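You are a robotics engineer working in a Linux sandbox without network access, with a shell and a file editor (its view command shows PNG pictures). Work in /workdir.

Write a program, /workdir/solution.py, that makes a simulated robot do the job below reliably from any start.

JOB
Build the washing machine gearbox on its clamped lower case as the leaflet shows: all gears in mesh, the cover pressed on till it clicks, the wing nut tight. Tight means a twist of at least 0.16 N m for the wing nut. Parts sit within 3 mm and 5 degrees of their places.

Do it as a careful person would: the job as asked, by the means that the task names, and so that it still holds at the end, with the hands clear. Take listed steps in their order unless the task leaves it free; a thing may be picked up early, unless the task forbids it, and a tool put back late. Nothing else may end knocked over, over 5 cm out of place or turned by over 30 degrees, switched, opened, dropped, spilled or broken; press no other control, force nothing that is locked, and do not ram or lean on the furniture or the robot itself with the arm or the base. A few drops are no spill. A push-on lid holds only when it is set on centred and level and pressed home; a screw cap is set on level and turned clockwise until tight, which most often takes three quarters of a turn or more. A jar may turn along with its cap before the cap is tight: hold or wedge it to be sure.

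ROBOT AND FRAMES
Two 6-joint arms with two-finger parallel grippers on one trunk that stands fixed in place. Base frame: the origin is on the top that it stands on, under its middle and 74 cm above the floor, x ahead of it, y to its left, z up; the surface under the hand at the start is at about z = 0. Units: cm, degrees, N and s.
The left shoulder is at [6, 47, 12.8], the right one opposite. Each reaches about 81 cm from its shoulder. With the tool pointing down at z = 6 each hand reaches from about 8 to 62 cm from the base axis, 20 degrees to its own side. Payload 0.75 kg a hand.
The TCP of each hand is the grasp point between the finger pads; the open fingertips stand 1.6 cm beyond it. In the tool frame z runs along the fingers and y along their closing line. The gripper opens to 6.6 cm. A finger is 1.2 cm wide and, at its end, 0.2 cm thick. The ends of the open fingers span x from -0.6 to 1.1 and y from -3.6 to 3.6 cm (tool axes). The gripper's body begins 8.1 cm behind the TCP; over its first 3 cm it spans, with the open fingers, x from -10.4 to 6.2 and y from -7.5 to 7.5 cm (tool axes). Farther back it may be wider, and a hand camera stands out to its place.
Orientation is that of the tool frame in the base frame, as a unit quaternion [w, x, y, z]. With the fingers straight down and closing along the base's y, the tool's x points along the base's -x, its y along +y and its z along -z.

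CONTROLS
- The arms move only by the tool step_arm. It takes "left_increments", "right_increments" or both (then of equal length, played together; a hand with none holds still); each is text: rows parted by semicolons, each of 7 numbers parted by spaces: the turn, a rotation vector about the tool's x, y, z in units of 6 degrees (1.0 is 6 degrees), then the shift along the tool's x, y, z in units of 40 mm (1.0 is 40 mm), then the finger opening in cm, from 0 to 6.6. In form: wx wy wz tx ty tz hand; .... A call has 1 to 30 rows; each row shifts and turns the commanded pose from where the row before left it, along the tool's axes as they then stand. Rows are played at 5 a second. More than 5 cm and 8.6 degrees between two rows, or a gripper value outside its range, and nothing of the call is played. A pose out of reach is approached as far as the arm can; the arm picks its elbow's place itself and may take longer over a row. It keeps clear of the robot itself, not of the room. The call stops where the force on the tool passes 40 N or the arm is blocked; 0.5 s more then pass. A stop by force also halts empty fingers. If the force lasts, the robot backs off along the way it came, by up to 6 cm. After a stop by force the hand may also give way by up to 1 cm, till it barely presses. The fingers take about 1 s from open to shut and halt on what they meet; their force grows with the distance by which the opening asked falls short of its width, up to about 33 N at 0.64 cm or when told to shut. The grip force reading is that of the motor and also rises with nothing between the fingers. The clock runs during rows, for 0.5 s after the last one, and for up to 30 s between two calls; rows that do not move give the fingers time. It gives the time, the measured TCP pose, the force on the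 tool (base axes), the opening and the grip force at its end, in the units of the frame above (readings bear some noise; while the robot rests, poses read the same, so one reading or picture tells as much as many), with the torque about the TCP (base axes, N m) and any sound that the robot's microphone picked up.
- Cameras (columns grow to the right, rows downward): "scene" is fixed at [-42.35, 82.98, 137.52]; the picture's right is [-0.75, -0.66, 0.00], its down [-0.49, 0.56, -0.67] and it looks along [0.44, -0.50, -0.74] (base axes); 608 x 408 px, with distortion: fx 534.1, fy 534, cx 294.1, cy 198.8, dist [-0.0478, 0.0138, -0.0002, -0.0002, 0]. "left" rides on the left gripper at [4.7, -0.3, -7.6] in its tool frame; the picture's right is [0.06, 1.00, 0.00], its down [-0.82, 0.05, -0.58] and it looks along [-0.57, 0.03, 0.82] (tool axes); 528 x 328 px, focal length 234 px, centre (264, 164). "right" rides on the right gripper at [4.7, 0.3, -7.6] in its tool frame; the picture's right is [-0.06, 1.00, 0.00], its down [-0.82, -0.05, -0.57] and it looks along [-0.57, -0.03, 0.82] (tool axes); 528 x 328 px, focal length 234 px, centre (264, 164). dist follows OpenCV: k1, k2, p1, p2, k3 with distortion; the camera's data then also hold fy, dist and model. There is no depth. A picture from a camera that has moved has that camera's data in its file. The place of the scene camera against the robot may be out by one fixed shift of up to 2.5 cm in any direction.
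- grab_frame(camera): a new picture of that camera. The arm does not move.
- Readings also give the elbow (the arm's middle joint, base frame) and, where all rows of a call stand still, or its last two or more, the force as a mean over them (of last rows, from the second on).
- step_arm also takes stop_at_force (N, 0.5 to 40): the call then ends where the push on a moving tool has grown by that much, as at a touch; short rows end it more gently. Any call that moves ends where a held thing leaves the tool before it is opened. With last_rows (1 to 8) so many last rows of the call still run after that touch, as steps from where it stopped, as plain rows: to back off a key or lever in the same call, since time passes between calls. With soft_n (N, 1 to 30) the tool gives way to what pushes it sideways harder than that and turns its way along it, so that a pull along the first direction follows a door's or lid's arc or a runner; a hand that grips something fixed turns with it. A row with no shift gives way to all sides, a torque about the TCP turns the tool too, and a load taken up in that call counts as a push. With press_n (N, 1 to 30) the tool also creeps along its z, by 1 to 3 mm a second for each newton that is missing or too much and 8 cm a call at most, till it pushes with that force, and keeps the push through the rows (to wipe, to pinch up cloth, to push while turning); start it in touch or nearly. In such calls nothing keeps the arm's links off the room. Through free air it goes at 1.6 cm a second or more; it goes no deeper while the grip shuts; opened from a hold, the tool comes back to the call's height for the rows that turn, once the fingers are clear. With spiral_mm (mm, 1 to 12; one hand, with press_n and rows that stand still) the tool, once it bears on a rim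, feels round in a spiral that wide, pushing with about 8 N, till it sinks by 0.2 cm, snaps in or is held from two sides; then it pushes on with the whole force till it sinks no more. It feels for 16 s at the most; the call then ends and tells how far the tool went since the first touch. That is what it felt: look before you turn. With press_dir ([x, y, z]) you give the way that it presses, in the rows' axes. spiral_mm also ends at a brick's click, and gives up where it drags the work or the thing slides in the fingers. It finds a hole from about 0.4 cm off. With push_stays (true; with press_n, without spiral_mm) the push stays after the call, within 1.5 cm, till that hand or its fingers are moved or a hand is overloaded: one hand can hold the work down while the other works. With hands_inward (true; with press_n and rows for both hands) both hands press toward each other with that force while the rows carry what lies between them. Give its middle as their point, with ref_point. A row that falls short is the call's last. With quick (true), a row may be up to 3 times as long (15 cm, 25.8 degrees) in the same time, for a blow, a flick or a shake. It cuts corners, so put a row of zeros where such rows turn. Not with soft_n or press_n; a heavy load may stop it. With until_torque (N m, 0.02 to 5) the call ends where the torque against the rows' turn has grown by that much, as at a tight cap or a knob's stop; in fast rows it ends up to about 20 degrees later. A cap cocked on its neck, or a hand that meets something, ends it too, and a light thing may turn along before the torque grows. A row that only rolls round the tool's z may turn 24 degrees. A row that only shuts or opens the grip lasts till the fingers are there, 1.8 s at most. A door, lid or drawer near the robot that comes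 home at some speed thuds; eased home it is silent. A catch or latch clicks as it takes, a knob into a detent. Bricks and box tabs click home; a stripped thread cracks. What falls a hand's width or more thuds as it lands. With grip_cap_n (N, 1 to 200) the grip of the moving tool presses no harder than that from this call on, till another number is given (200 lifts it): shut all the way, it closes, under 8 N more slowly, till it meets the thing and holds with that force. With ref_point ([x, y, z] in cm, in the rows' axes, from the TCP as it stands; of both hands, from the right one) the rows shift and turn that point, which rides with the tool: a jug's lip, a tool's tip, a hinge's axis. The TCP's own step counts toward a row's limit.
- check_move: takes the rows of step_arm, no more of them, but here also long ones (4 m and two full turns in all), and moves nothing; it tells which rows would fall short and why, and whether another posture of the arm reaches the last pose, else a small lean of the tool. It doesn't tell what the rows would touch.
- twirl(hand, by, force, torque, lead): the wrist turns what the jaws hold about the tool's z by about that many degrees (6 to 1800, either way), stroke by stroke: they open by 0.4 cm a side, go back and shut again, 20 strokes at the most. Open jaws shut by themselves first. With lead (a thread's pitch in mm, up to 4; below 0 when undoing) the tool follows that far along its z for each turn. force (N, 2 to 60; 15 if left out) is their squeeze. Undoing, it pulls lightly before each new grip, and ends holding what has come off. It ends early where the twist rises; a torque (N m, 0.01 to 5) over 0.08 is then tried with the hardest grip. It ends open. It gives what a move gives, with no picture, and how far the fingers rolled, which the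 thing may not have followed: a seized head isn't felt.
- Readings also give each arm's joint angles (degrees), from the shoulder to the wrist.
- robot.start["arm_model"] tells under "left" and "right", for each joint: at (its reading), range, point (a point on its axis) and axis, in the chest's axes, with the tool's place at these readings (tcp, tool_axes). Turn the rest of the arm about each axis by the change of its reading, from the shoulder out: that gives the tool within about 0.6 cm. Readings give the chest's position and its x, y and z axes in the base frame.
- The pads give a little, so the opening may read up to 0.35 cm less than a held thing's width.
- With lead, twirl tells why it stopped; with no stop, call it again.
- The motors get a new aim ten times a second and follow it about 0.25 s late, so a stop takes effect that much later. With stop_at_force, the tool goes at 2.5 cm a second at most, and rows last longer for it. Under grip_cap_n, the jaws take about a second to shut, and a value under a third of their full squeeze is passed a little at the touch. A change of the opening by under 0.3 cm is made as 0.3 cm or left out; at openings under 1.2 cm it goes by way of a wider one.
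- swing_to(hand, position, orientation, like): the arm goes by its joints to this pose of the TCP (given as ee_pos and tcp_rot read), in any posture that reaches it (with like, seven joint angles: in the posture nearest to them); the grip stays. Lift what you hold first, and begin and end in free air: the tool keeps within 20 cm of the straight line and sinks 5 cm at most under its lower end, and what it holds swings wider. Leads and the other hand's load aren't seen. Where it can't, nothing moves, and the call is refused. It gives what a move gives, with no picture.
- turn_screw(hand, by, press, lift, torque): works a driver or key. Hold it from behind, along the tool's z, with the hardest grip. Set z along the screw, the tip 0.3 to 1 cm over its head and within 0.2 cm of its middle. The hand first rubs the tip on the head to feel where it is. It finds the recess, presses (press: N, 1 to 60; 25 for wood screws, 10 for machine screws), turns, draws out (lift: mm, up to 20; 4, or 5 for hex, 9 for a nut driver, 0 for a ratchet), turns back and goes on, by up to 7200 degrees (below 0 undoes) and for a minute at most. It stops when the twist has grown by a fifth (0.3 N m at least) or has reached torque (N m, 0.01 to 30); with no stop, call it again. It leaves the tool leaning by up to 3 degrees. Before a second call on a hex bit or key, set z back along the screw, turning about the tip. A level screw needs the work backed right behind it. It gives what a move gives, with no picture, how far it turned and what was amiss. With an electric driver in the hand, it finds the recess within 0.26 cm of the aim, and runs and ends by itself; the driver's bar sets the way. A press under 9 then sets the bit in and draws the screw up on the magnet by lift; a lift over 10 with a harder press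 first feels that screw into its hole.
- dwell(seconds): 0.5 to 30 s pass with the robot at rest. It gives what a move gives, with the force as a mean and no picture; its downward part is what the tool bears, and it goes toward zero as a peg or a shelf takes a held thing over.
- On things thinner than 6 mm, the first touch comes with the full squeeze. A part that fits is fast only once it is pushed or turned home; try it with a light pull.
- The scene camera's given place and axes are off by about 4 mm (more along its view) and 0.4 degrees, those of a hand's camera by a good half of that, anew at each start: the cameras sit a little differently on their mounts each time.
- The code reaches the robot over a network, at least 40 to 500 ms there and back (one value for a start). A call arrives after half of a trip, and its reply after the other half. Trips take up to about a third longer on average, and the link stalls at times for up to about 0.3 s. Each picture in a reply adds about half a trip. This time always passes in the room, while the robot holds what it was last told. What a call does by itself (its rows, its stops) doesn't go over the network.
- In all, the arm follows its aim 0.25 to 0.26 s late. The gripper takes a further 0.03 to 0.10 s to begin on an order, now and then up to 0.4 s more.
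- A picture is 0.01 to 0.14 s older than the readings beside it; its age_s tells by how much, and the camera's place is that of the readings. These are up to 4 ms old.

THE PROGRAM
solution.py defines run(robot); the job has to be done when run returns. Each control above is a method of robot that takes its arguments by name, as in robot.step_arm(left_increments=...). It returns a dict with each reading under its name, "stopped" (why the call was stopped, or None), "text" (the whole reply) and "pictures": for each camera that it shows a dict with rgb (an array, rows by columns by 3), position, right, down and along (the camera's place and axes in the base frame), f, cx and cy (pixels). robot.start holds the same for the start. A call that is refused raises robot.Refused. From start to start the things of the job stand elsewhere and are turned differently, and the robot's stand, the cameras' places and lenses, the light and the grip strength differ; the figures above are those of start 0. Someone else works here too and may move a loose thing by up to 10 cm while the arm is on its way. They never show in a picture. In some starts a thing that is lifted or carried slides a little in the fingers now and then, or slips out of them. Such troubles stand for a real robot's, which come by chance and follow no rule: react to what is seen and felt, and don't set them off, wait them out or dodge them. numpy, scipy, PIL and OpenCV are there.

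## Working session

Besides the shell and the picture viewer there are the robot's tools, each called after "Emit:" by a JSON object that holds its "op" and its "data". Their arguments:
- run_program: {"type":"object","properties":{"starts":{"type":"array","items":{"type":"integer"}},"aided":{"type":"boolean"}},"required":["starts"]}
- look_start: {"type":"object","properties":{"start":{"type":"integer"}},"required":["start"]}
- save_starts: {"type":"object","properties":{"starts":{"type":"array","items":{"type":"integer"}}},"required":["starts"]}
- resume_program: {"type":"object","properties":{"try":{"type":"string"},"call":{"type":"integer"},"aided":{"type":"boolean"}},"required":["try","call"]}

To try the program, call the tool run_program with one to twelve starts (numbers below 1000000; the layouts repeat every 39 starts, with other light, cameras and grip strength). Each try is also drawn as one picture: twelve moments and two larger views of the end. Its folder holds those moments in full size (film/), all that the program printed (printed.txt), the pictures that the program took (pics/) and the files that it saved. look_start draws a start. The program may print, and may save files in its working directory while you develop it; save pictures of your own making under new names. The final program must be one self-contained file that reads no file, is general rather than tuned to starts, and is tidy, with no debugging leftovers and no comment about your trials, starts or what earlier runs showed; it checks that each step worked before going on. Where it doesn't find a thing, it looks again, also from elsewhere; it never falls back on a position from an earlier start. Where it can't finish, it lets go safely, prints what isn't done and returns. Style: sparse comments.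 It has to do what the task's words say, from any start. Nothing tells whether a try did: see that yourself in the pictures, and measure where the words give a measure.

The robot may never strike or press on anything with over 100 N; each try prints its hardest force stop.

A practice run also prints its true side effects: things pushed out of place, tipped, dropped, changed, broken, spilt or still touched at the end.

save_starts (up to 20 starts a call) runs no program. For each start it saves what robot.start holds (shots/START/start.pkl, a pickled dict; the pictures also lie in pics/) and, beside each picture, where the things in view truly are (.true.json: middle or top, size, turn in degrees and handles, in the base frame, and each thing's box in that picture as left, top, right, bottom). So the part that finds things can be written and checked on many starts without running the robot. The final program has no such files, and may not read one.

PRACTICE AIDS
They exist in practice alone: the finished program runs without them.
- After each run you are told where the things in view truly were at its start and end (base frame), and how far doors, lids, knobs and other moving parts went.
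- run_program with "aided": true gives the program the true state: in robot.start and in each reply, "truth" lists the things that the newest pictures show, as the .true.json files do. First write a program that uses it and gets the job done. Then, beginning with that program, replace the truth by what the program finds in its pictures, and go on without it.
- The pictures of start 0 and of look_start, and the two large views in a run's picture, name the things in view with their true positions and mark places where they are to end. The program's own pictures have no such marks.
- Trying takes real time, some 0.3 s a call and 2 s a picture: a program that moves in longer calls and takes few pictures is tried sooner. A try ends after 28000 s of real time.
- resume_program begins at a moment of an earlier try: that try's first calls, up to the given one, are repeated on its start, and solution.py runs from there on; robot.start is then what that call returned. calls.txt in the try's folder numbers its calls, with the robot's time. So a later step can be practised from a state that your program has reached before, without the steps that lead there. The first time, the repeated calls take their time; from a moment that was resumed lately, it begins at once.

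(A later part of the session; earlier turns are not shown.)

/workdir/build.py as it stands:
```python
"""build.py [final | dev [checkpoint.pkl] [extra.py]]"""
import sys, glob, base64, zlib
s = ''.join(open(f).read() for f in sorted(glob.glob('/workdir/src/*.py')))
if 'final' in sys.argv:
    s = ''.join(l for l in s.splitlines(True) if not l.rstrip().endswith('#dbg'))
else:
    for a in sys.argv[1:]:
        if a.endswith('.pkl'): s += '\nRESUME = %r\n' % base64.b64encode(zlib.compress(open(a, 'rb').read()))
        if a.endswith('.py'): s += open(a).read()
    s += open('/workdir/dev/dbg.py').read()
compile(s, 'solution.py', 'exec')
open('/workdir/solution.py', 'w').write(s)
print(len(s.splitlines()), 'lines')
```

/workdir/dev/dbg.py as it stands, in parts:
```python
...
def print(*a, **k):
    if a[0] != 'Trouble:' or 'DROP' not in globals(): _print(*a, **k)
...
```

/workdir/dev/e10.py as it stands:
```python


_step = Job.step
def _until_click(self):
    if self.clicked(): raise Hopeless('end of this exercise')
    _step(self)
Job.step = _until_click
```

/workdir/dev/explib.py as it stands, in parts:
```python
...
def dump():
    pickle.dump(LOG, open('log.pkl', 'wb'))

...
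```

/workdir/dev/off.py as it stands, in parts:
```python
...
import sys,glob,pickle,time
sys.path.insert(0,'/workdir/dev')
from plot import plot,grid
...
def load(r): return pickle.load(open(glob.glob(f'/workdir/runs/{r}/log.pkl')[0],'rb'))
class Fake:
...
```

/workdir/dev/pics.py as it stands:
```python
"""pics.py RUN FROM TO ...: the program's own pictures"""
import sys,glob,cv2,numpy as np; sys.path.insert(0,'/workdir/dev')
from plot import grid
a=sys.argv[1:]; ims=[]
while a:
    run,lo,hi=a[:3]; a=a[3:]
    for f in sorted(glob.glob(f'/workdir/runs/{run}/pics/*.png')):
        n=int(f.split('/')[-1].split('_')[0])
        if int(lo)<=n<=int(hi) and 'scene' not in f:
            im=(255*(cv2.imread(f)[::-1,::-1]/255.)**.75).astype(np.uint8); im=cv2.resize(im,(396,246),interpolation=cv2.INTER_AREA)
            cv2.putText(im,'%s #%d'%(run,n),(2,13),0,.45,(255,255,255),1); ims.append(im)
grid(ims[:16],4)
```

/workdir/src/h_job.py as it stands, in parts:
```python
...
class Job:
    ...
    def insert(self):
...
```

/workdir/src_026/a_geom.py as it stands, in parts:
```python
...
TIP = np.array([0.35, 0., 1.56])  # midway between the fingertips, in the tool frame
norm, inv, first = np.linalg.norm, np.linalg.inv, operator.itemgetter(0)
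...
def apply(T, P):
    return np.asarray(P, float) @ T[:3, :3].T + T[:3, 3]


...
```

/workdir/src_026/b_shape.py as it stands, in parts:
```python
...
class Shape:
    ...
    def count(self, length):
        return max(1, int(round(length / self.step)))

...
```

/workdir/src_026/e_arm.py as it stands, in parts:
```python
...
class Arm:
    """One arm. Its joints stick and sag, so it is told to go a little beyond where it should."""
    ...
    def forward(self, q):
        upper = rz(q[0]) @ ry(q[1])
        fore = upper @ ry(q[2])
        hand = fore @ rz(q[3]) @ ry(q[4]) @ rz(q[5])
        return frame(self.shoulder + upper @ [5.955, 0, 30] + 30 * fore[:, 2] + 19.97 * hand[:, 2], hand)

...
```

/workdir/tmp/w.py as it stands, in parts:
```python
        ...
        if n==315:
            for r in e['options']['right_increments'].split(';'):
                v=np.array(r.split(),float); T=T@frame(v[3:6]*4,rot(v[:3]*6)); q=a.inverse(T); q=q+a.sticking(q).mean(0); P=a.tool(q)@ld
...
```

View /workdir/tmp/a.png

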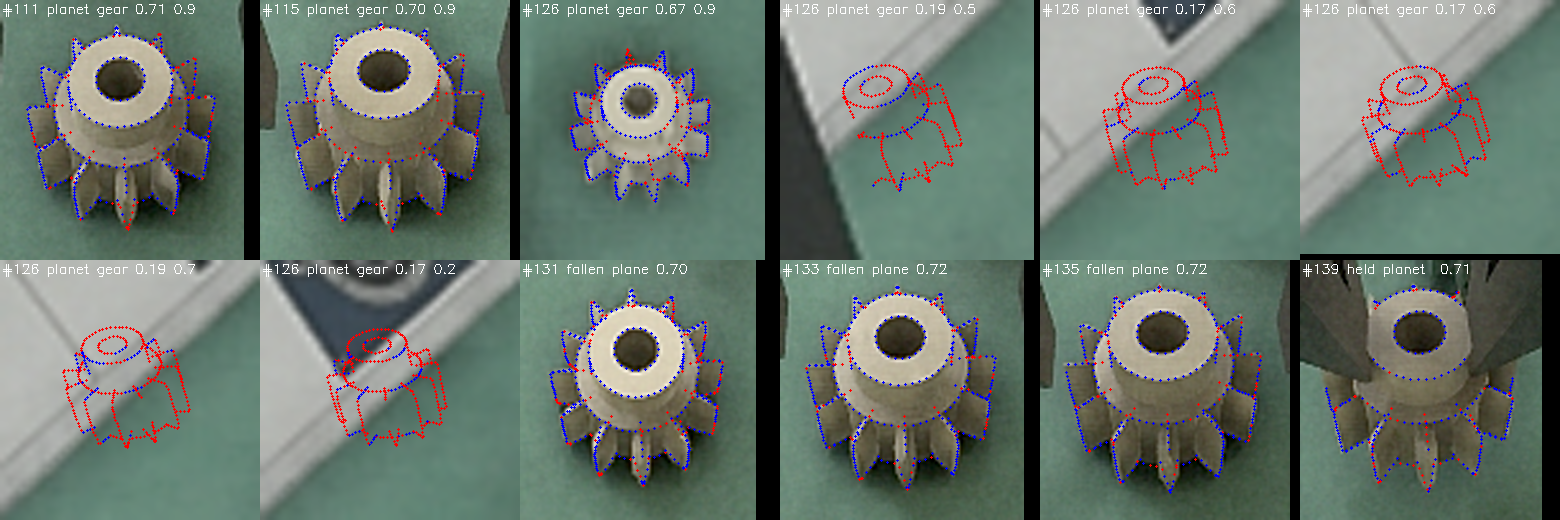

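```bash
cd /workdir && cat > tmp/cr.py <<'E'
import sys; sys.path.insert(0,'/workdir/dev')
from off import *
D=[]
for d in sorted(glob.glob('runs/028_*')+glob.glob('runs/022_*')):
    L=load(d[5:]); A={n:Arm(Fake(L),n) for n in('right','left')}; last={}; g=None; n=0
    for e in L:
        if e['tag']=='pic': n=e['n']
        if e['tag']=='fit' and e['kind'].startswith('held') and g and len(g)==5: g.append(e['kind'])
        if e['tag']=='call':
            n+=1
            k=e['arm']; w=e['reply'][k+'_width']; tip=apply(A[k].forward(e['q']),TIP); inc=e['options'].get(k+'_increments','')
            if k in last and inc and inc.count(';')==2 and all(float(v)==0 for v in inc.replace(';',' ').split()):
                g=[d[5:],n,round(tip[2]-last[k][2],2),w,k]; D.append(g)
            if 'left the tool' in str(e['reply']['stopped']): print('drop at',n,'after',g)
            last[k]=tip
z=np.array([g[2] for g in D]); print(len(z),np.percentile(z,[0,5,50,90,95,99,100])); print([g for g in D if g[2]>0.18])
E
python3 tmp/cr.py
```

```text
drop at 492 after ['022_start48', 362, np.float64(0.01), 1.58, 'right', 'held wing nut']
drop at 253 after ['022_start54', 252, np.float64(0.02), 2.52, 'right']
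drop at 190 after ['022_start86', 186, np.float64(-0.0), 1.09, 'right', 'held sun gear shaft']
drop at 44 after ['028_start14', 40, np.float64(0.13), 4.94, 'right', 'held planet carrier']
drop at 189 after ['028_start61', 185, np.float64(0.01), 1.12, 'left', 'held ring gear']
drop at 512 after ['028_start65', 382, np.float64(0.02), 1.58, 'right', 'held wing nut']
331 [-0.32 -0.02  0.01  0.05  0.07  0.18  0.46]
[['022_start41', 141, np.float64(0.46), 1.56, 'right', 'held planet gear'], ['028_start104', 118, np.float64(0.37), 0.0, 'right'], ['028_start61', 345, np.float64(0.29), 1.6, 'right', 'held wing nut']]
```

```bash
cd /workdir && grep -B3 -A3 "TROUBLE the right arm stopped" runs/028_start65/say.txt | cut -c1-140; sed 's/self.clicked()/PULLEY not in self.todo/' dev/e10.py > dev/e12.py && python3 build.py runs/028_start26/ck_321.pkl dev/e12.py
```

```text
[510 1284s]  step 0.3 q6 69.5 [-0.09  0.01  0.02]
[511 1286s]  step 0.32 q6 72.6 [-0.08  0.03  0.02]
[512 1288s] TEXT stopped in row 3 (right hand): the held thing left the tool; the commanded pose is now the measured one ['stopped in row 3 
[512 1288s] TROUBLE the right arm stopped: stopped in row 3 (right hand): the held thing left the tool; the commanded pose is now the measur
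[517 1296s] ==== checkpoint tighten
[525 1310s] seated wing nut 0.80 [-0.1   0.89 36.4   0.02  0.03 -0.07] {T [-0.03 -0.32 -0.13] yaw 36 tilt 0/0.3 foot 9.8}
[528 1322s]  step 0.02 q6 21.8 [-0.06 -0.01  0.02]
2087 lines
```

Emit:
{"op": "resume_program", "data": {"try": "028_start26", "call": 321, "aided": true}}

```text
start 26: the program ran to its end; ended at 857 s after 29 calls; force stops 0; side effects: none; picture: runs/030_start26/film.png
truly, at the start (base frame, cm): planet carrier middle [38.4, 2.5, 1.6], turned -103.0 degrees; planet gear middle [29.0, 2.4, 1.2], turned 69.0 degrees; planet gear middle [23.0, 10.4, 1.2], turned 23.0 degrees; planet gear middle [21.6, -4.7, 1.2], turned -104.0 degrees; planet gear middle [16.0, 20.0, 1.2], turned 176.0 degrees; sun gear shaft middle [24.0, 16.8, 4.0], turned 77.0 degrees; ring gear middle [37.3, 22.2, 0.8], turned -162.0 degrees; belt pulley middle [12.4, -34.2, 1.1], turned 103.0 degrees; gearbox cover middle [38.4, -27.1, 1.4], turned 96.0 degrees; wing nut middle [36.9, -44.8, 1.1], turned 151.0 degrees; leaflet middle [59.1, -7.5, 13.3], turned -88.0 degrees; buzzer middle [37.7, 40.5, 1.8], turned -90.0 degrees; white relay middle [32.7, 41.7, 1.9], turned -90.0 degrees; control card middle [37.7, 46.0, 2.5], turned -90.0 degrees; ceramic fuse middle [27.7, 47.5, 2.1], turned -90.0 degrees; rectifier module middle [32.7, 48.0, 2.1], turned -90.0 degrees
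truly, at the end (base frame, cm): planet carrier middle [33.7, -11.0, 3.8], turned -180.0 degrees; planet gear middle [30.7, -11.0, 4.2], turned 91.0 degrees; planet gear middle [36.8, -11.0, 4.2], turned 0.0 degrees; sun gear shaft middle [33.7, -11.0, 7.0], turned 62.0 degrees; ring gear middle [33.7, -11.0, 3.8], turned 90.0 degrees; belt pulley middle [33.8, -11.0, 8.7], turned 82.0 degrees; gearbox cover middle [33.7, -11.0, 6.0], turned 90.0 degrees; wing nut middle [36.9, -44.8, 1.1], turned 151.0 degrees; buzzer middle [37.7, 40.5, 1.8], turned -90.0 degrees; control card middle [37.7, 46.0, 2.5], turned -90.0 degrees; white relay middle [32.7, 41.7, 1.9], turned -90.0 degrees; rectifier module middle [32.7, 48.0, 2.1], turned -90.0 degrees; black film capacitor middle [37.7, 53.0, 2.5], turned -90.0 degrees; pink parts block middle [32.7, 47.5, 1.2], turned -90.0 degrees; blue can capacitor middle [32.7, 53.7, 2.4], turned -90.0 degrees; ceramic fuse middle [27.7, 47.5, 2.1], turned -90.0 degrees
Giving up: end of this exercise
Not done: fitting the wing nut, tightening the wing nut
wall 96 cpu 10 pics 9
```

```bash
cd /workdir && python3 build.py final; cut -c1-170 runs/030_start26/say.txt
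```

```text
1967 lines
[321 0s] ==== checkpoint belt pulley
[321 0s] plan belt pulley [ 12.56 -34.08] cost 3.8
[335 816s] grasp belt pulley right miss [0.04 0.07 0.06] q [ 64. -12. 148.  -2.  60.  -3.] {T [-0.18 -0.07  0.  ] yaw 0 tilt 0/0.0 foot 0.0}
[336 818s] width 2.87
[338 821s] held 0.84 [ 0.2  -0.07 -0.06 -0.03 -0.04  0.  ] {T [-0.17 -0.06  0.02] yaw 0 tilt 0/0.2 foot 1.5}
[341 828s] line up [-0.03 -0.05  0.55] {T [ 0.09 -0.21 -0.05] yaw 0 tilt 1/0.1 foot 11.9}
[343 832s] line up [ 0.    0.01 -0.13] {T [ 0.16 -0.27  0.03] yaw -0 tilt 0/0.1 foot 11.2}
[344 838s] lower 2.80 -> 2.73 [ 0.21 -0.05  0.25  0.    0.03] [1.7, 1.3, 0.3]
[345 844s] lower -0.30 -> 0.01 [ 0.23 -0.21  0.19 -0.01  0.05] [3.2, 4.5, 7.2]
[349 850s] seated belt pulley 0.82 [ 0.39 -0.4  -0.13  0.05  0.09 -0.  ] {T [ 0.18 -0.25  0.01] yaw -0 tilt 0/0.0 foot 7.6}
```

```bash
cd /workdir && rm -rf src_031 && cp -r src src_031 && python3 build.py final && cp solution.py tmp/solution_031.py; grep -n "dbg\|truth\|say(\|note(\|open(\|pickle" solution.py; awk 'length>120' solution.py | wc -l; md5sum solution.py
```

```text
1967 lines
0
f4f917f4b8fd0e1e62c52108db54f22e  solution.py
```

Emit:
{"op": "run_program", "data": {"starts": [1001,1234,2500,4321,7000,32,33,34,35,36,37,38]}}

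```text
start 1001: the program ran to its end; ended at 1190 s after 503 calls; force stops 0; side effects: none; picture: runs/031_start1001/film.png
truly, at the start (base frame, cm): planet carrier middle [38.4, 2.5, 1.6], turned -103.0 degrees; planet gear middle [29.0, 2.4, 1.2], turned 69.0 degrees; planet gear middle [23.0, 10.4, 1.2], turned 23.0 degrees; planet gear middle [21.6, -4.7, 1.2], turned -104.0 degrees; planet gear middle [16.0, 20.0, 1.2], turned 176.0 degrees; sun gear shaft middle [24.0, 16.8, 4.0], turned 77.0 degrees; ring gear middle [37.3, 22.2, 0.8], turned -162.0 degrees; belt pulley middle [12.4, -34.2, 1.1], turned 103.0 degrees; gearbox cover middle [38.4, -27.1, 1.4], turned 96.0 degrees; wing nut middle [36.9, -44.8, 1.1], turned 151.0 degrees; buzzer middle [37.7, 40.5, 1.8], turned -90.0 degrees; white relay middle [32.7, 41.7, 1.9], turned -90.0 degrees; leaflet middle [59.1, -7.5, 13.3], turned -88.0 degrees; control card middle [37.7, 46.0, 2.5], turned -90.0 degrees; rectifier module middle [32.7, 48.0, 2.1], turned -90.0 degrees; ceramic fuse middle [27.7, 47.5, 2.1], turned -90.0 degrees
truly, at the end (base frame, cm): planet carrier middle [33.7, -11.0, 3.8], turned -92.0 degrees; planet gear middle [33.9, -8.0, 4.2], turned 70.0 degrees; planet gear middle [30.7, -10.8, 4.2], turned 10.0 degrees; planet gear middle [33.5, -14.0, 4.2], turned 160.0 degrees; sun gear shaft middle [33.7, -11.0, 7.0], turned 12.0 degrees; ring gear middle [33.7, -11.0, 3.8], turned 90.0 degrees; belt pulley middle [33.7, -11.0, 8.7], turned 74.0 degrees; gearbox cover middle [33.7, -11.0, 6.0], turned 90.0 degrees; wing nut middle [33.7, -11.0, 10.9], turned -147.0 degrees; buzzer middle [37.7, 40.5, 1.8], turned -90.0 degrees; control card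 middle [37.7, 46.0, 2.5], turned -90.0 degrees; rectifier module middle [32.7, 48.0, 2.1], turned -90.0 degrees; pink parts block middle [32.7, 47.5, 1.2], turned -90.0 degrees; ceramic fuse middle [27.7, 47.5, 2.1], turned -90.0 degrees; leaflet middle [59.1, -7.5, 13.3], turned -88.0 degrees
The gearbox is built.

start 1234: the program ran to its end; ended at 1027 s after 463 calls; force stops 0; side effects: none; picture: runs/031_start1234/film.png
truly, at the start (base frame, cm): planet carrier middle [23.3, -12.8, 1.6], turned 94.0 degrees; planet gear middle [29.9, -21.1, 1.2], turned 69.0 degrees; planet gear middle [45.3, 0.7, 1.2], turned -135.0 degrees; planet gear middle [47.1, -18.0, 1.2], turned -112.0 degrees; planet gear middle [13.2, -1.8, 1.2], turned -97.0 degrees; sun gear shaft middle [37.5, 1.5, 4.0], turned -97.0 degrees; ring gear middle [32.0, 18.5, 0.8], turned 110.0 degrees; belt pulley middle [18.2, -32.6, 1.1], turned -100.0 degrees; gearbox cover middle [41.8, -34.2, 1.4], turned 3.0 degrees; wing nut middle [39.3, -45.5, 1.1], turned -140.0 degrees; buzzer middle [42.7, 35.5, 1.8], turned -90.0 degrees; white relay middle [37.7, 36.7, 1.9], turned -90.0 degrees; leaflet middle [63.1, -14.3, 13.3], turned -91.0 degrees; control card middle [42.7, 41.0, 2.5], turned -90.0 degrees; ceramic fuse middle [32.7, 42.5, 2.1], turned -90.0 degrees; rectifier module middle [37.7, 43.0, 2.1], turned -90.0 degrees
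truly, at the end (base frame, cm): planet carrier middle [38.7, -16.0, 3.8], turned 88.0 degrees; planet gear middle [35.7, -15.9, 4.2], turned -140.0 degrees; planet gear middle [38.9, -13.0, 4.2], turned -80.0 degrees; sun gear shaft middle [38.7, -16.0, 7.0], turned -138.0 degrees; ring gear middle [38.7, -16.0, 3.8], turned 90.0 degrees; belt pulley middle [38.7, -16.0, 8.7], turned -133.0 degrees; gearbox cover middle [38.7, -16.0, 6.0], turned 90.0 degrees; wing nut middle [38.7, -16.0, 10.9], turned -150.0 degrees; control card middle [42.7, 41.0, 2.5], turned -90.0 degrees; rectifier module middle [37.7, 43.0, 2.1], turned -90.0 degrees; black film capacitor middle [42.7, 48.0, 2.5], turned -90.0 degrees; white relay middle [37.7, 36.7, 1.9], turned -90.0 degrees; buzzer middle [42.7, 35.5, 1.8], turned -90.0 degrees; blue can capacitor middle [37.7, 48.7, 2.4], turned -90.0 degrees; ceramic fuse middle [32.7, 42.5, 2.1], turned -90.0 degrees; pink parts block middle [37.7, 42.5, 1.2], turned -90.0 degrees
Trouble: the planet gear is not where it was
The gearbox is built.

start 2500: the program ran to its end; ended at 1003 s after 500 calls; force stops 0; side effects: none; picture: runs/031_start2500/film.png
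truly, at the start (base frame, cm): planet carrier middle [19.1, -18.3, 1.6], turned 96.0 degrees; planet gear middle [21.8, -7.0, 1.2], turned -151.0 degrees; planet gear middle [31.0, 0.0, 1.2], turned 17.0 degrees; planet gear middle [25.0, 2.1, 1.2], turned 95.0 degrees; planet gear middle [37.1, -12.0, 1.2], turned -135.0 degrees; sun gear shaft middle [28.1, -13.3, 4.0], turned 78.0 degrees; ring gear middle [47.6, 5.7, 0.8], turned 80.0 degrees; belt pulley middle [35.2, -60.0, 1.1], turned 55.0 degrees; gearbox cover middle [36.7, -42.4, 1.4], turned 139.0 degrees; wing nut middle [22.1, -52.3, 1.1], turned 6.0 degrees; blue can capacitor middle [37.7, 38.7, 2.4], turned -90.0 degrees; black film capacitor middle [42.7, 38.0, 2.5], turned -90.0 degrees; rectifier module middle [37.7, 33.0, 2.1], turned -90.0 degrees; control card middle [42.7, 31.0, 2.5], turned -90.0 degrees; pink parts block middle [37.7, 32.5, 1.2], turned -90.0 degrees; leaflet middle [63.8, 58.0, 13.3], turned -90.0 degrees
truly, at the end (base frame, cm): planet carrier middle [38.7, -26.0, 3.8], turned 88.0 degrees; planet gear middle [35.7, -25.9, 4.2], turned 10.0 degrees; planet gear middle [38.9, -23.0, 4.2], turned 70.0 degrees; planet gear middle [41.7, -26.2, 4.2], turned -140.0 degrees; sun gear shaft middle [38.7, -26.0, 7.0], turned 42.0 degrees; ring gear middle [38.7, -26.0, 3.8], turned 90.0 degrees; belt pulley middle [38.7, -26.0, 8.7], turned 93.0 degrees; gearbox cover middle [38.7, -26.0, 6.0], turned 90.0 degrees; wing nut middle [38.7, -26.0, 10.9], turned 12.0 degrees; black film capacitor middle [42.7, 38.0, 2.5], turned -90.0 degrees; blue can capacitor middle [37.7, 38.7, 2.4], turned -90.0 degrees; rectifier module middle [37.7, 33.0, 2.1], turned -90.0 degrees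; pink parts block middle [37.7, 32.5, 1.2], turned -90.0 degrees; leaflet middle [62.4, -27.2, 13.3], turned -97.0 degrees; leaflet middle [63.8, 58.0, 13.3], turned -90.0 degrees
Trouble: the planet carrier is not where it was
The gearbox is built.

start 4321: the program ran to its end; ended at 1150 s after 533 calls; force stops 0; side effects: none; picture: runs/031_start4321/film.png
truly, at the start (base frame, cm): planet carrier middle [43.1, 12.9, 1.6], turned 85.0 degrees; planet gear middle [19.2, 16.6, 1.2], turned 116.0 degrees; planet gear middle [33.3, 34.5, 1.2], turned -75.0 degrees; planet gear middle [51.1, 0.3, 1.2], turned -9.0 degrees; planet gear middle [16.3, 3.4, 1.2], turned 34.0 degrees; sun gear shaft middle [30.6, 5.0, 4.0], turned 55.0 degrees; ring gear middle [53.1, 27.1, 0.8], turned 6.0 degrees; belt pulley middle [15.9, -28.4, 1.1], turned -87.0 degrees; gearbox cover middle [42.6, -25.5, 1.4], turned 81.0 degrees; wing nut middle [26.2, -23.3, 1.1], turned -39.0 degrees; white relay middle [37.7, 46.7, 1.9], turned -90.0 degrees; buzzer middle [42.7, 45.5, 1.8], turned -90.0 degrees; leaflet middle [65.1, -17.1, 13.3], turned -90.0 degrees; control card middle [42.7, 51.0, 2.5], turned -90.0 degrees; ceramic fuse middle [32.7, 52.5, 2.1], turned -90.0 degrees; rectifier module middle [37.7, 53.0, 2.1], turned -90.0 degrees
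truly, at the end (base frame, cm): ring gear middle [38.7, -6.0, 3.8], turned -90.0 degrees; belt pulley middle [38.7, -6.0, 8.7], turned -77.0 degrees; gearbox cover middle [38.7, -6.0, 6.0], turned 90.0 degrees; wing nut middle [38.7, -6.0, 10.9], turned 32.0 degrees; buzzer middle [42.7, 45.5, 1.8], turned -90.0 degrees; white relay middle [37.7, 46.7, 1.9], turned -90.0 degrees; control card middle [42.7, 51.0, 2.5], turned -90.0 degrees; rectifier module middle [37.7, 53.0, 2.1], turned -90.0 degrees; pink parts block middle [37.7, 52.5, 1.2], turned -90.0 degrees; black film capacitor middle [42.7, 58.0, 2.5], turned -90.0 degrees; blue can capacitor middle [37.7, 58.7, 2.4], turned -90.0 degrees; leaflet middle [65.1, -17.1, 13.3], turned -90.0 degrees
The gearbox is built.

start 7000: the program ran to its end; ended at 1084 s after 494 calls; force stops 0; side effects: none; picture: runs/031_start7000/film.png
truly, at the start (base frame, cm): planet carrier middle [14.4, 8.8, 1.6], turned -121.0 degrees; planet gear middle [17.2, -5.5, 1.2], turned 117.0 degrees; planet gear middle [27.0, 8.3, 1.2], turned -63.0 degrees; planet gear middle [48.3, -9.2, 1.2], turned 151.0 degrees; planet gear middle [23.5, -15.7, 1.2], turned 164.0 degrees; sun gear shaft middle [43.5, 1.3, 4.0], turned -77.0 degrees; ring gear middle [45.7, 18.3, 0.8], turned -97.0 degrees; belt pulley middle [38.5, -44.5, 1.1], turned -115.0 degrees; gearbox cover middle [37.2, -27.9, 1.4], turned -161.0 degrees; wing nut middle [27.9, -40.6, 1.1], turned 66.0 degrees; buzzer middle [42.7, 40.5, 1.8], turned -90.0 degrees; white relay middle [37.7, 41.7, 1.9], turned -90.0 degrees; leaflet middle [63.3, -15.6, 13.3], turned -87.0 degrees; control card middle [42.7, 46.0, 2.5], turned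 -90.0 degrees; ceramic fuse middle [32.7, 47.5, 2.1], turned -90.0 degrees; rectifier module middle [37.7, 48.0, 2.1], turned -90.0 degrees
truly, at the end (base frame, cm): planet carrier middle [38.7, -11.0, 3.8], turned 178.0 degrees; planet gear middle [38.9, -8.0, 4.2], turned 100.0 degrees; planet gear middle [35.7, -10.9, 4.2], turned -79.0 degrees; ring gear middle [38.7, -11.0, 3.8], turned -90.0 degrees; belt pulley middle [38.7, -11.0, 8.7], turned -98.0 degrees; gearbox cover middle [38.7, -11.0, 6.0], turned -90.0 degrees; wing nut middle [38.7, -11.0, 10.9], turned 25.0 degrees; control card middle [42.7, 46.0, 2.5], turned -90.0 degrees; rectifier module middle [37.7, 48.0, 2.1], turned -90.0 degrees; ceramic fuse middle [32.7, 47.5, 2.1], turned -90.0 degrees; black film capacitor middle [42.7, 53.0, 2.5], turned -90.0 degrees; pink parts block middle [37.7, 47.5, 1.2], turned -90.0 degrees; blue can capacitor middle [37.7, 53.7, 2.4], turned -90.0 degrees; leaflet middle [63.3, -15.6, 13.3], turned -87.0 degrees; leaflet middle [63.8, 73.0, 13.3], turned -90.0 degrees
Trouble: the fingers did not close on the planet gear as they should
The gearbox is built.

start 32: the program ran to its end; ended at 993 s after 456 calls; force stops 0; side effects: none; picture: runs/031_start32/film.png
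truly, at the start (base frame, cm): planet carrier middle [28.3, -4.5, 1.6], turned -94.0 degrees; planet gear middle [21.8, -38.3, 1.2], turned -129.0 degrees; planet gear middle [17.0, -9.6, 1.2], turned -103.0 degrees; planet gear middle [33.7, -34.2, 1.2], turned 118.0 degrees; planet gear middle [18.7, -2.9, 1.2], turned -142.0 degrees; sun gear shaft middle [24.5, 10.9, 4.0], turned 4.0 degrees; ring gear middle [37.5, 17.6, 0.8], turned -25.0 degrees; belt pulley middle [19.5, -19.6, 1.1], turned 45.0 degrees; gearbox cover middle [29.9, -49.4, 1.4], turned 176.0 degrees; wing nut middle [38.5, -63.0, 1.1], turned 74.0 degrees; leaflet middle [59.1, -19.1, 13.3], turned -88.0 degrees; buzzer middle [37.7, 30.5, 1.8], turned -90.0 degrees; white relay middle [32.7, 31.7, 1.9], turned -90.0 degrees; control card middle [37.7, 36.0, 2.5], turned -90.0 degrees; ceramic fuse middle [27.7, 37.5, 2.1], turned -90.0 degrees; rectifier module middle [32.7, 38.0, 2.1], turned -90.0 degrees
truly, at the end (base frame, cm): planet carrier middle [33.7, -21.0, 3.8], turned -92.0 degrees; planet gear middle [33.9, -18.0, 4.2], turned -110.0 degrees; ring gear middle [33.7, -21.0, 3.8], turned -90.0 degrees; belt pulley middle [33.7, -21.0, 8.7], turned 1.0 degrees; gearbox cover middle [33.7, -21.0, 6.0], turned -90.0 degrees; wing nut middle [33.7, -21.0, 10.9], turned 28.0 degrees; control card middle [37.7, 36.0, 2.5], turned -90.0 degrees; buzzer middle [37.7, 30.5, 1.8], turned -90.0 degrees; pink parts block middle [32.7, 37.5, 1.2], turned -90.0 degrees; white relay middle [32.7, 31.7, 1.9], turned -90.0 degrees; leaflet middle [59.1, -19.1, 13.3], turned -88.0 degrees; leaflet middle [58.8, 63.0, 13.3], turned -90.0 degrees
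Trouble: the planet gear is not where it was
The gearbox is built.

start 33: the program ran to its end; ended at 908 s after 435 calls; force stops 0; side effects: none; picture: runs/031_start33/film.png
truly, at the start (base frame, cm): planet carrier middle [38.6, -10.1, 1.6], turned -88.0 degrees; planet gear middle [27.5, -36.4, 1.2], turned -49.0 degrees; planet gear middle [27.8, -2.3, 1.2], turned 70.0 degrees; planet gear middle [31.3, 10.8, 1.2], turned -157.0 degrees; planet gear middle [17.3, -23.3, 1.2], turned 163.0 degrees; sun gear shaft middle [17.1, -8.7, 4.0], turned -146.0 degrees; ring gear middle [44.6, 7.2, 0.8], turned -91.0 degrees; belt pulley middle [27.6, -27.8, 1.1], turned -2.0 degrees; gearbox cover middle [33.8, -49.4, 1.4], turned 108.0 degrees; wing nut middle [47.8, -42.5, 1.1], turned -179.0 degrees; blue can capacitor middle [37.7, 38.7, 2.4], turned -90.0 degrees; black film capacitor middle [42.7, 38.0, 2.5], turned -90.0 degrees; rectifier module middle [37.7, 33.0, 2.1], turned -90.0 degrees; control card middle [42.7, 31.0, 2.5], turned -90.0 degrees; ceramic fuse middle [32.7, 32.5, 2.1], turned -90.0 degrees; pink parts block middle [37.7, 32.5, 1.2], turned -90.0 degrees
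truly, at the end (base frame, cm): sun gear shaft middle [38.7, -26.0, 7.0], turned 162.0 degrees; ring gear middle [38.7, -26.0, 3.8], turned -90.0 degrees; belt pulley middle [38.7, -26.0, 8.7], turned -37.0 degrees; gearbox cover middle [38.7, -26.0, 6.0], turned 90.0 degrees; wing nut middle [38.7, -26.0, 10.9], turned -168.0 degrees; black film capacitor middle [42.7, 38.0, 2.5], turned -90.0 degrees; blue can capacitor middle [37.7, 38.7, 2.4], turned -90.0 degrees; rectifier module middle [37.7, 33.0, 2.1], turned -90.0 degrees; control card middle [42.7, 31.0, 2.5], turned -90.0 degrees; pink parts block middle [37.7, 32.5, 1.2], turned -90.0 degrees; white relay middle [37.7, 26.7, 1.9], turned -90.0 degrees; buzzer middle [42.7, 25.5, 1.8], turned -90.0 degrees; leaflet middle [63.8, -26.0, 13.3], turned -90.0 degrees; leaflet middle [63.8, 58.0, 13.3], turned -90.0 degrees
The gearbox is built.

start 34: the program ran to its end; ended at 1193 s after 500 calls; force stops 0; side effects: none; picture: runs/031_start34/film.png
truly, at the start (base frame, cm): planet carrier middle [46.6, -2.5, 1.6], turned 95.0 degrees; planet gear middle [19.1, -5.0, 1.2], turned -17.0 degrees; planet gear middle [55.7, 23.2, 1.2], turned 91.0 degrees; planet gear middle [27.9, -17.1, 1.2], turned -1.0 degrees; planet gear middle [30.0, -7.4, 1.2], turned -21.0 degrees; sun gear shaft middle [11.4, 6.2, 4.0], turned 49.0 degrees; ring gear middle [46.0, 13.1, 0.8], turned 91.0 degrees; belt pulley middle [29.6, -50.7, 1.1], turned 52.0 degrees; gearbox cover middle [17.3, -19.5, 1.4], turned 179.0 degrees; wing nut middle [29.4, -0.5, 1.1], turned 87.0 degrees; leaflet middle [63.3, -18.0, 13.3], turned -88.0 degrees; white relay middle [37.7, 36.7, 1.9], turned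 -90.0 degrees; control card middle [42.7, 41.0, 2.5], turned -90.0 degrees; ceramic fuse middle [32.7, 42.5, 2.1], turned -90.0 degrees; rectifier module middle [37.7, 43.0, 2.1], turned -90.0 degrees; pink parts block middle [37.7, 42.5, 1.2], turned -90.0 degrees
truly, at the end (base frame, cm): ring gear middle [38.7, -16.0, 3.8], turned 90.0 degrees; belt pulley middle [38.7, -16.0, 8.7], turned 82.0 degrees; gearbox cover middle [38.7, -16.0, 6.0], turned 90.0 degrees; wing nut middle [38.7, -16.0, 10.9], turned 24.0 degrees; control card middle [42.7, 41.0, 2.5], turned -90.0 degrees; rectifier module middle [37.7, 43.0, 2.1], turned -90.0 degrees; black film capacitor middle [42.7, 48.0, 2.5], turned -90.0 degrees; white relay middle [37.7, 36.7, 1.9], turned -90.0 degrees; buzzer middle [42.7, 35.5, 1.8], turned -90.0 degrees; blue can capacitor middle [37.7, 48.7, 2.4], turned -90.0 degrees; pink parts block middle [37.7, 42.5, 1.2], turned -90.0 degrees; ceramic fuse middle [32.7, 42.5, 2.1], turned -90.0 degrees; leaflet middle [63.3, -18.0, 13.3], turned -88.0 degrees; leaflet middle [63.8, 68.0, 13.3], turned -90.0 degrees
Trouble: the planet gear is not where it was
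The gearbox is built.

start 35: the program ran to its end; ended at 1030 s after 465 calls; force stops 0; side effects: none; picture: runs/031_start35/film.png
truly, at the start (base frame, cm): planet carrier middle [19.9, -1.0, 1.6], turned 72.0 degrees; planet gear middle [24.8, -39.2, 1.2], turned 120.0 degrees; planet gear middle [30.4, 2.0, 1.2], turned 16.0 degrees; planet gear middle [38.3, -14.8, 1.2], turned -41.0 degrees; planet gear middle [23.9, -27.8, 1.2], turned -177.0 degrees; sun gear shaft middle [25.6, -12.5, 4.0], turned -144.0 degrees; ring gear middle [54.3, 10.6, 0.8], turned 128.0 degrees; belt pulley middle [24.1, -58.7, 1.1], turned -57.0 degrees; gearbox cover middle [40.6, -41.4, 1.4], turned 85.0 degrees; wing nut middle [10.1, -25.1, 1.1], turned -118.0 degrees; white relay middle [32.7, 26.7, 1.9], turned -90.0 degrees; buzzer middle [37.7, 25.5, 1.8], turned -90.0 degrees; control card middle [37.7, 31.0, 2.5], turned -90.0 degrees; ceramic fuse middle [27.7, 32.5, 2.1], turned -90.0 degrees; rectifier module middle [32.7, 33.0, 2.1], turned -90.0 degrees; pink parts block middle [32.7, 32.5, 1.2], turned -90.0 degrees
truly, at the end (base frame, cm): planet carrier middle [33.7, -26.0, 3.8], turned 88.0 degrees; planet gear middle [30.7, -25.8, 4.2], turned 160.0 degrees; planet gear middle [33.9, -23.0, 4.2], turned 10.0 degrees; planet gear middle [36.7, -26.2, 4.2], turned -170.0 degrees; sun gear shaft middle [33.7, -26.0, 7.0], turned 162.0 degrees; ring gear middle [33.7, -26.0, 3.8], turned 90.0 degrees; belt pulley middle [33.7, -26.0, 8.7], turned -19.0 degrees; gearbox cover middle [33.7, -26.0, 6.0], turned 90.0 degrees; wing nut middle [33.7, -26.0, 10.9], turned -170.0 degrees; black film capacitor middle [37.7, 38.0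, 2.5], turned -90.0 degrees; blue can capacitor middle [32.7, 38.7, 2.4], turned -90.0 degrees; control card middle [37.7, 31.0, 2.5], turned -90.0 degrees; rectifier module middle [32.7, 33.0, 2.1], turned -90.0 degrees; pink parts block middle [32.7, 32.5, 1.2], turned -90.0 degrees; buzzer middle [37.7, 25.5, 1.8], turned -90.0 degrees; ceramic fuse middle [27.7, 32.5, 2.1], turned -90.0 degrees
Trouble: the left arm stopped: stopped in row 6 (left hand): the held thing left the tool; the commanded pose is now the measured one
The gearbox is built.

start 36: the program ran to its end; ended at 1288 s after 545 calls; force stops 0; side effects: none; picture: runs/031_start36/film.png
truly, at the start (base frame, cm): planet carrier middle [17.0, -11.0, 1.6], turned -2.0 degrees; planet gear middle [10.7, 2.7, 1.2], turned 130.0 degrees; planet gear middle [29.8, 7.7, 1.2], turned 95.0 degrees; planet gear middle [17.0, 11.7, 1.2], turned 153.0 degrees; planet gear middle [14.8, -25.4, 1.2], turned 166.0 degrees; sun gear shaft middle [27.2, 0.8, 4.0], turned 2.0 degrees; ring gear middle [38.4, 19.9, 0.8], turned 163.0 degrees; belt pulley middle [22.1, -55.5, 1.1], turned -15.0 degrees; gearbox cover middle [31.5, -32.6, 1.4], turned -63.0 degrees; wing nut middle [13.2, -33.0, 1.1], turned -44.0 degrees; leaflet middle [53.1, -16.2, 13.3], turned -92.0 degrees; buzzer middle [32.7, 35.5, 1.8], turned -90.0 degrees; white relay middle [27.7, 36.7, 1.9], turned -90.0 degrees; control card middle [32.7, 41.0, 2.5], turned -90.0 degrees
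truly, at the end (base frame, cm): planet gear middle [28.9, -13.0, 4.2], turned 160.0 degrees; ring gear middle [28.7, -16.0, 3.8], turned 90.0 degrees; belt pulley middle [28.7, -16.0, 8.7], turned 38.0 degrees; gearbox cover middle [28.7, -16.0, 6.0], turned -90.0 degrees; wing nut middle [28.7, -16.0, 10.9], turned -143.0 degrees; black film capacitor middle [32.7, 48.0, 2.5], turned -90.0 degrees; blue can capacitor middle [27.7, 48.7, 2.4], turned -90.0 degrees; pink parts block middle [27.7, 42.5, 1.2], turned -90.0 degrees; leaflet middle [53.1, -16.2, 13.3], turned -92.0 degrees; leaflet middle [53.8, 68.0, 13.3], turned -90.0 degrees
Trouble: the right arm stopped: stopped in row 1 (right hand): the held thing left the tool; the commanded pose is now the measured one
Trouble: the right arm stopped: stopped in row 8 (right hand): the held thing left the tool; the commanded pose is now the measured one
The gearbox is built.

start 37: the program ran to its end; ended at 973 s after 475 calls; force stops 0; side effects: none; picture: runs/031_start37/film.png
truly, at the start (base frame, cm): planet carrier middle [33.3, 8.8, 1.6], turned -107.0 degrees; planet gear middle [29.9, -11.6, 1.2], turned 174.0 degrees; planet gear middle [7.4, 6.4, 1.2], turned -137.0 degrees; planet gear middle [23.5, -1.6, 1.2], turned -37.0 degrees; planet gear middle [20.8, 6.9, 1.2], turned -140.0 degrees; sun gear shaft middle [20.4, -9.4, 4.0], turned 109.0 degrees; ring gear middle [40.3, 26.7, 0.8], turned 160.0 degrees; belt pulley middle [30.7, -27.0, 1.1], turned -92.0 degrees; gearbox cover middle [56.1, -38.2, 1.4], turned -167.0 degrees; wing nut middle [28.4, -19.0, 1.1], turned -24.0 degrees; leaflet middle [57.8, -6.6, 13.3], turned -88.0 degrees; white relay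 middle [37.7, 46.7, 1.9], turned -90.0 degrees; buzzer middle [42.7, 45.5, 1.8], turned -90.0 degrees; control card middle [42.7, 51.0, 2.5], turned -90.0 degrees; rectifier module middle [37.7, 53.0, 2.1], turned -90.0 degrees; pink parts block middle [37.7, 52.5, 1.2], turned -90.0 degrees
truly, at the end (base frame, cm): ring gear middle [38.7, -6.0, 3.8], turned 90.0 degrees; belt pulley middle [38.7, -6.0, 8.7], turned -123.0 degrees; gearbox cover middle [38.7, -6.0, 6.0], turned -90.0 degrees; wing nut middle [38.7, -6.0, 10.9], turned 24.0 degrees; buzzer middle [42.7, 45.5, 1.8], turned -90.0 degrees; white relay middle [37.7, 46.7, 1.9], turned -90.0 degrees; control card middle [42.7, 51.0, 2.5], turned -90.0 degrees; rectifier module middle [37.7, 53.0, 2.1], turned -90.0 degrees; pink parts block middle [37.7, 52.5, 1.2], turned -90.0 degrees; black film capacitor middle [42.7, 58.0, 2.5], turned -90.0 degrees; blue can capacitor middle [37.7, 58.7, 2.4], turned -90.0 degrees; leaflet middle [55.6, 8.5, 13.3], turned -91.0 degrees
Trouble: the right arm stopped: stopped in row 5 (right hand): the held thing left the tool; the commanded pose is now the measured one
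The gearbox is built.

start 38: the program ran to its end; ended at 1266 s after 534 calls; force stops 0; side effects: none; picture: runs/031_start38/film.png
truly, at the start (base frame, cm): planet carrier middle [29.7, 30.5, 1.6], turned -23.0 degrees; planet gear middle [29.8, -0.4, 1.2], turned 13.0 degrees; planet gear middle [33.7, 14.8, 1.2], turned -22.0 degrees; planet gear middle [38.5, 4.6, 1.2], turned -157.0 degrees; planet gear middle [16.9, 2.5, 1.2], turned 16.0 degrees; sun gear shaft middle [42.0, 15.7, 4.0], turned -174.0 degrees; ring gear middle [54.9, 25.3, 0.8], turned 11.0 degrees; belt pulley middle [15.2, -21.0, 1.1], turned 10.0 degrees; gearbox cover middle [38.6, -27.2, 1.4], turned -86.0 degrees; wing nut middle [16.3, -8.2, 1.1], turned 90.0 degrees; leaflet middle [63.5, -6.7, 13.3], turned -88.0 degrees; white relay middle [37.7, 46.7, 1.9], turned -90.0 degrees; buzzer middle [42.7, 45.5, 1.8], turned -90.0 degrees; control card middle [42.7, 51.0, 2.5], turned -90.0 degrees; ceramic fuse middle [32.7, 52.5, 2.1], turned -90.0 degrees; rectifier module middle [37.7, 53.0, 2.1], turned -90.0 degrees
truly, at the end (base frame, cm): ring gear middle [38.7, -6.0, 3.8], turned -90.0 degrees; belt pulley middle [38.7, -6.0, 8.7], turned -28.0 degrees; gearbox cover middle [38.7, -6.0, 6.0], turned -90.0 degrees; wing nut middle [38.7, -6.0, 10.9], turned 26.0 degrees; buzzer middle [42.7, 45.5, 1.8], turned -90.0 degrees; white relay middle [37.7, 46.7, 1.9], turned -90.0 degrees; control card middle [42.7, 51.0, 2.5], turned -90.0 degrees; rectifier module middle [37.7, 53.0, 2.1], turned -90.0 degrees; pink parts block middle [37.7, 52.5, 1.2], turned -90.0 degrees; black film capacitor middle [42.7, 58.0, 2.5], turned -90.0 degrees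; blue can capacitor middle [37.7, 58.7, 2.4], turned -90.0 degrees; leaflet middle [63.5, -6.7, 13.3], turned -88.0 degrees
Trouble: the ring gear is not where it was
The gearbox is built.
```

View /workdir/runs/031_start37/film.png

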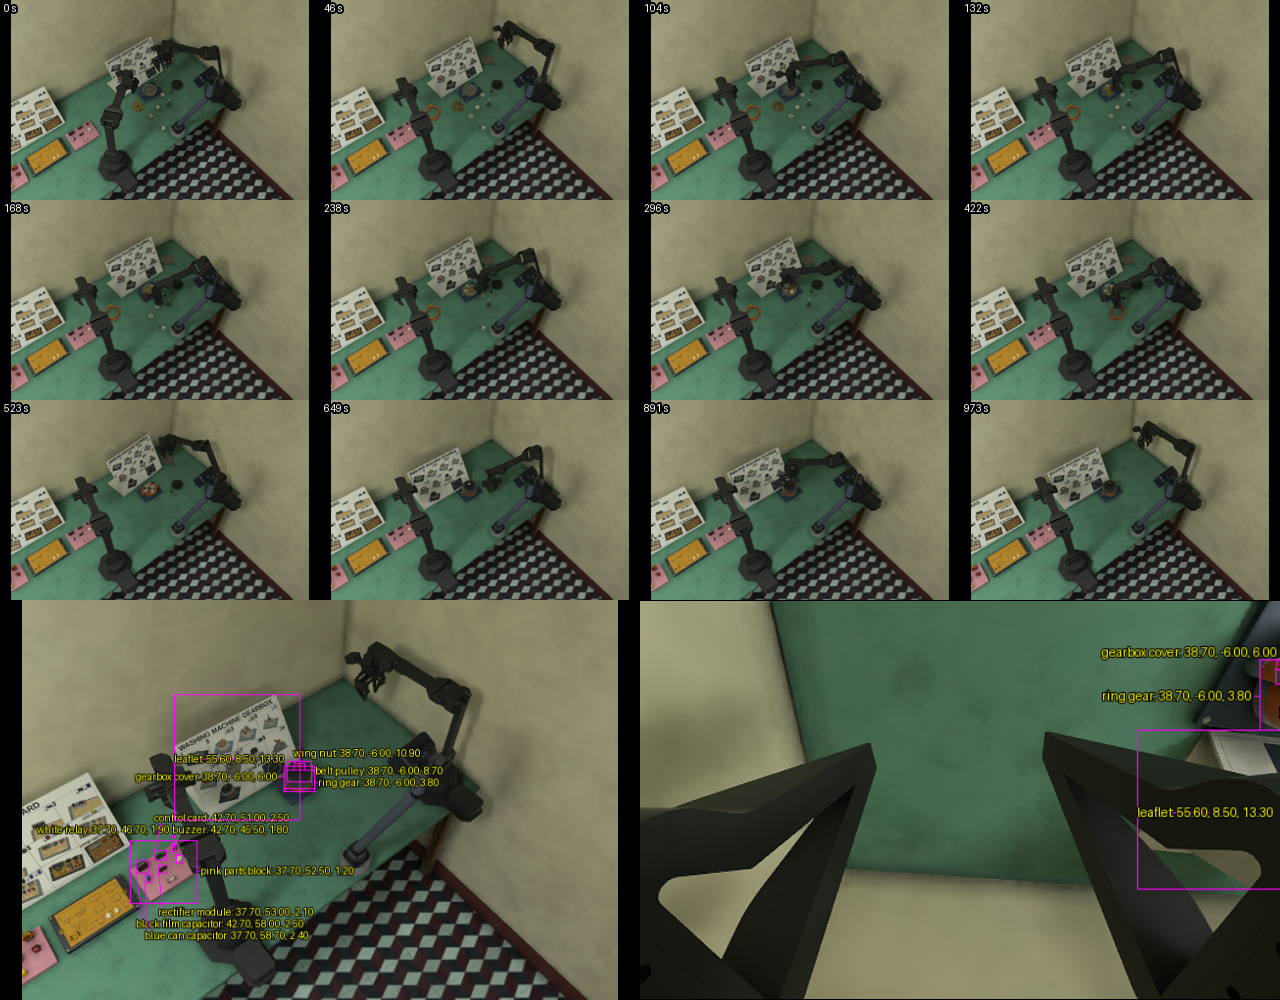

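```bash
cd /workdir; ls runs/031_start37/film; python3 - <<'E'
import json,glob
for f in glob.glob('/workdir/shots/4/**/*.true.json',recursive=True):
    d=json.load(open(f)); d=d if isinstance(d,list) else d.get('things',d)
    print(f,[(t['centre'],t['yaw']) for t in d if 'leaflet' in t['name']])
E
```

```text
00_0s.png
01_46s.png
02_104s.png
03_132s.png
04_168s.png
05_238s.png
06_296s.png
07_422s.png
08_523s.png
09_649s.png
10_891s.png
11_973s.png
/workdir/shots/4/pics/000_scene.true.json []
/workdir/shots/4/pics/000_right.true.json []
/workdir/shots/4/pics/000_left.true.json []
```

```bash
cd /workdir && cat > tmp/lf.py <<'E'
import sys; sys.path.insert(0,'/workdir/dev')
from off import *
seen={}; shown=0
for d in sorted(glob.glob('runs/*/log.pkl')):
    r=d.split('/')[1]
    if int(r[:3])<14: continue
    try: L=load(r)
    except Exception: continue
    ts=[t for e in L if e['tag']=='pic' for t in e['truth'] or []]
    case=[t for t in ts if 'lower case' in t['name']]
    lf=[t for t in ts if 'leaflet' in t['name'] and t['centre'][1]<35]
    if not lf: continue
    if not shown: print(lf[0]); shown=1
    a,b=(np.r_[t['centre'][:2],t['yaw']] for t in (lf[0],lf[-1]))
    seen[int(r.split('start')[1])%39]=a
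    if norm(a-b)>0.15: print('moved',r,a,b)
pickle.dump(seen,open('tmp/leaflets.pkl','wb')); print({k:v.round(1).tolist() for k,v in sorted(seen.items())})
E
python3 tmp/lf.py; awk '$2>500 && $2<570' runs/031_start37/calls.txt | tr '\n' ';' | cut -c1-900; python3 dev/pics.py 031_start37 1 32 031_start37 270 300
```

```text
{'name': 'leaflet', 'centre': [62.6, -7.0, 13.3], 'size': [42.0, 19.3, 26.5], 'yaw': -88.0, 'tilt': 0, 'foot_top_z': [0.0, 26.5]}
{0: [62.6, -7.0, -88.0], 1: [64.8, -1.3, -90.0], 2: [64.7, -4.7, -90.0], 3: [53.8, -21.0, -90.0], 4: [62.4, -27.2, -97.0], 5: [64.0, -22.8, -91.0], 6: [63.0, -18.8, -92.0], 7: [59.4, -9.1, -90.0], 8: [58.8, -11.0, -90.0], 9: [57.7, -13.7, -90.0], 10: [61.9, -13.5, -90.0], 11: [54.5, -7.8, -92.0], 12: [63.0, -22.7, -90.0], 13: [59.8, -10.4, -89.0], 14: [62.7, -7.0, -88.0], 15: [63.0, -15.0, -94.0], 16: [62.5, -8.4, -88.0], 17: [64.4, -8.3, -89.0], 18: [64.6, -7.7, -88.0], 20: [52.9, -10.9, -87.0], 21: [60.9, -32.7, -93.0], 22: [58.7, -14.7, -93.0], 24: [54.3, -21.4, -91.0], 26: [59.1, -7.5, -88.0], 27: [53.8, -6.0, -90.0], 29: [64.0, -12.7, -88.0], 31: [65.1, -17.1, -90.0]}
251 503.1 s step_arm;252 503.2 s grab_frame;253 505.7 s swing_to;254 511.1 s step_arm;255 511.2 s grab_frame;256 512.2 s grab_frame;257 513.9 s swing_to;258 519.7 s step_arm;259 519.8 s grab_frame;260 522.7 s step_arm;261 522.8 s grab_frame;262 525.9 s step_arm;263 525.9 s grab_frame;264 528.4 s step_arm;265 530.6 s step_arm;266 530.7 s grab_frame;267 531.6 s swing_to;268 537.7 s step_arm;269 537.8 s grab_frame;270 539.8 s step_arm;271 539.9 s grab_frame;272 542.2 s step_arm;273 544.0 s step_arm;274 547.5 s step_arm;275 549.5 s step_arm;276 551.2 s step_arm;277 554.5 s step_arm;278 554.6 s grab_frame;279 556.5 s step_arm;280 560.1 s step_arm;281 562.7 s step_arm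;282 563.7 s step_arm;283 564.7 s step_arm;284 566.9 s step_arm;285 567.0 s grab_frame;286 568.7 s grab_frame;
```

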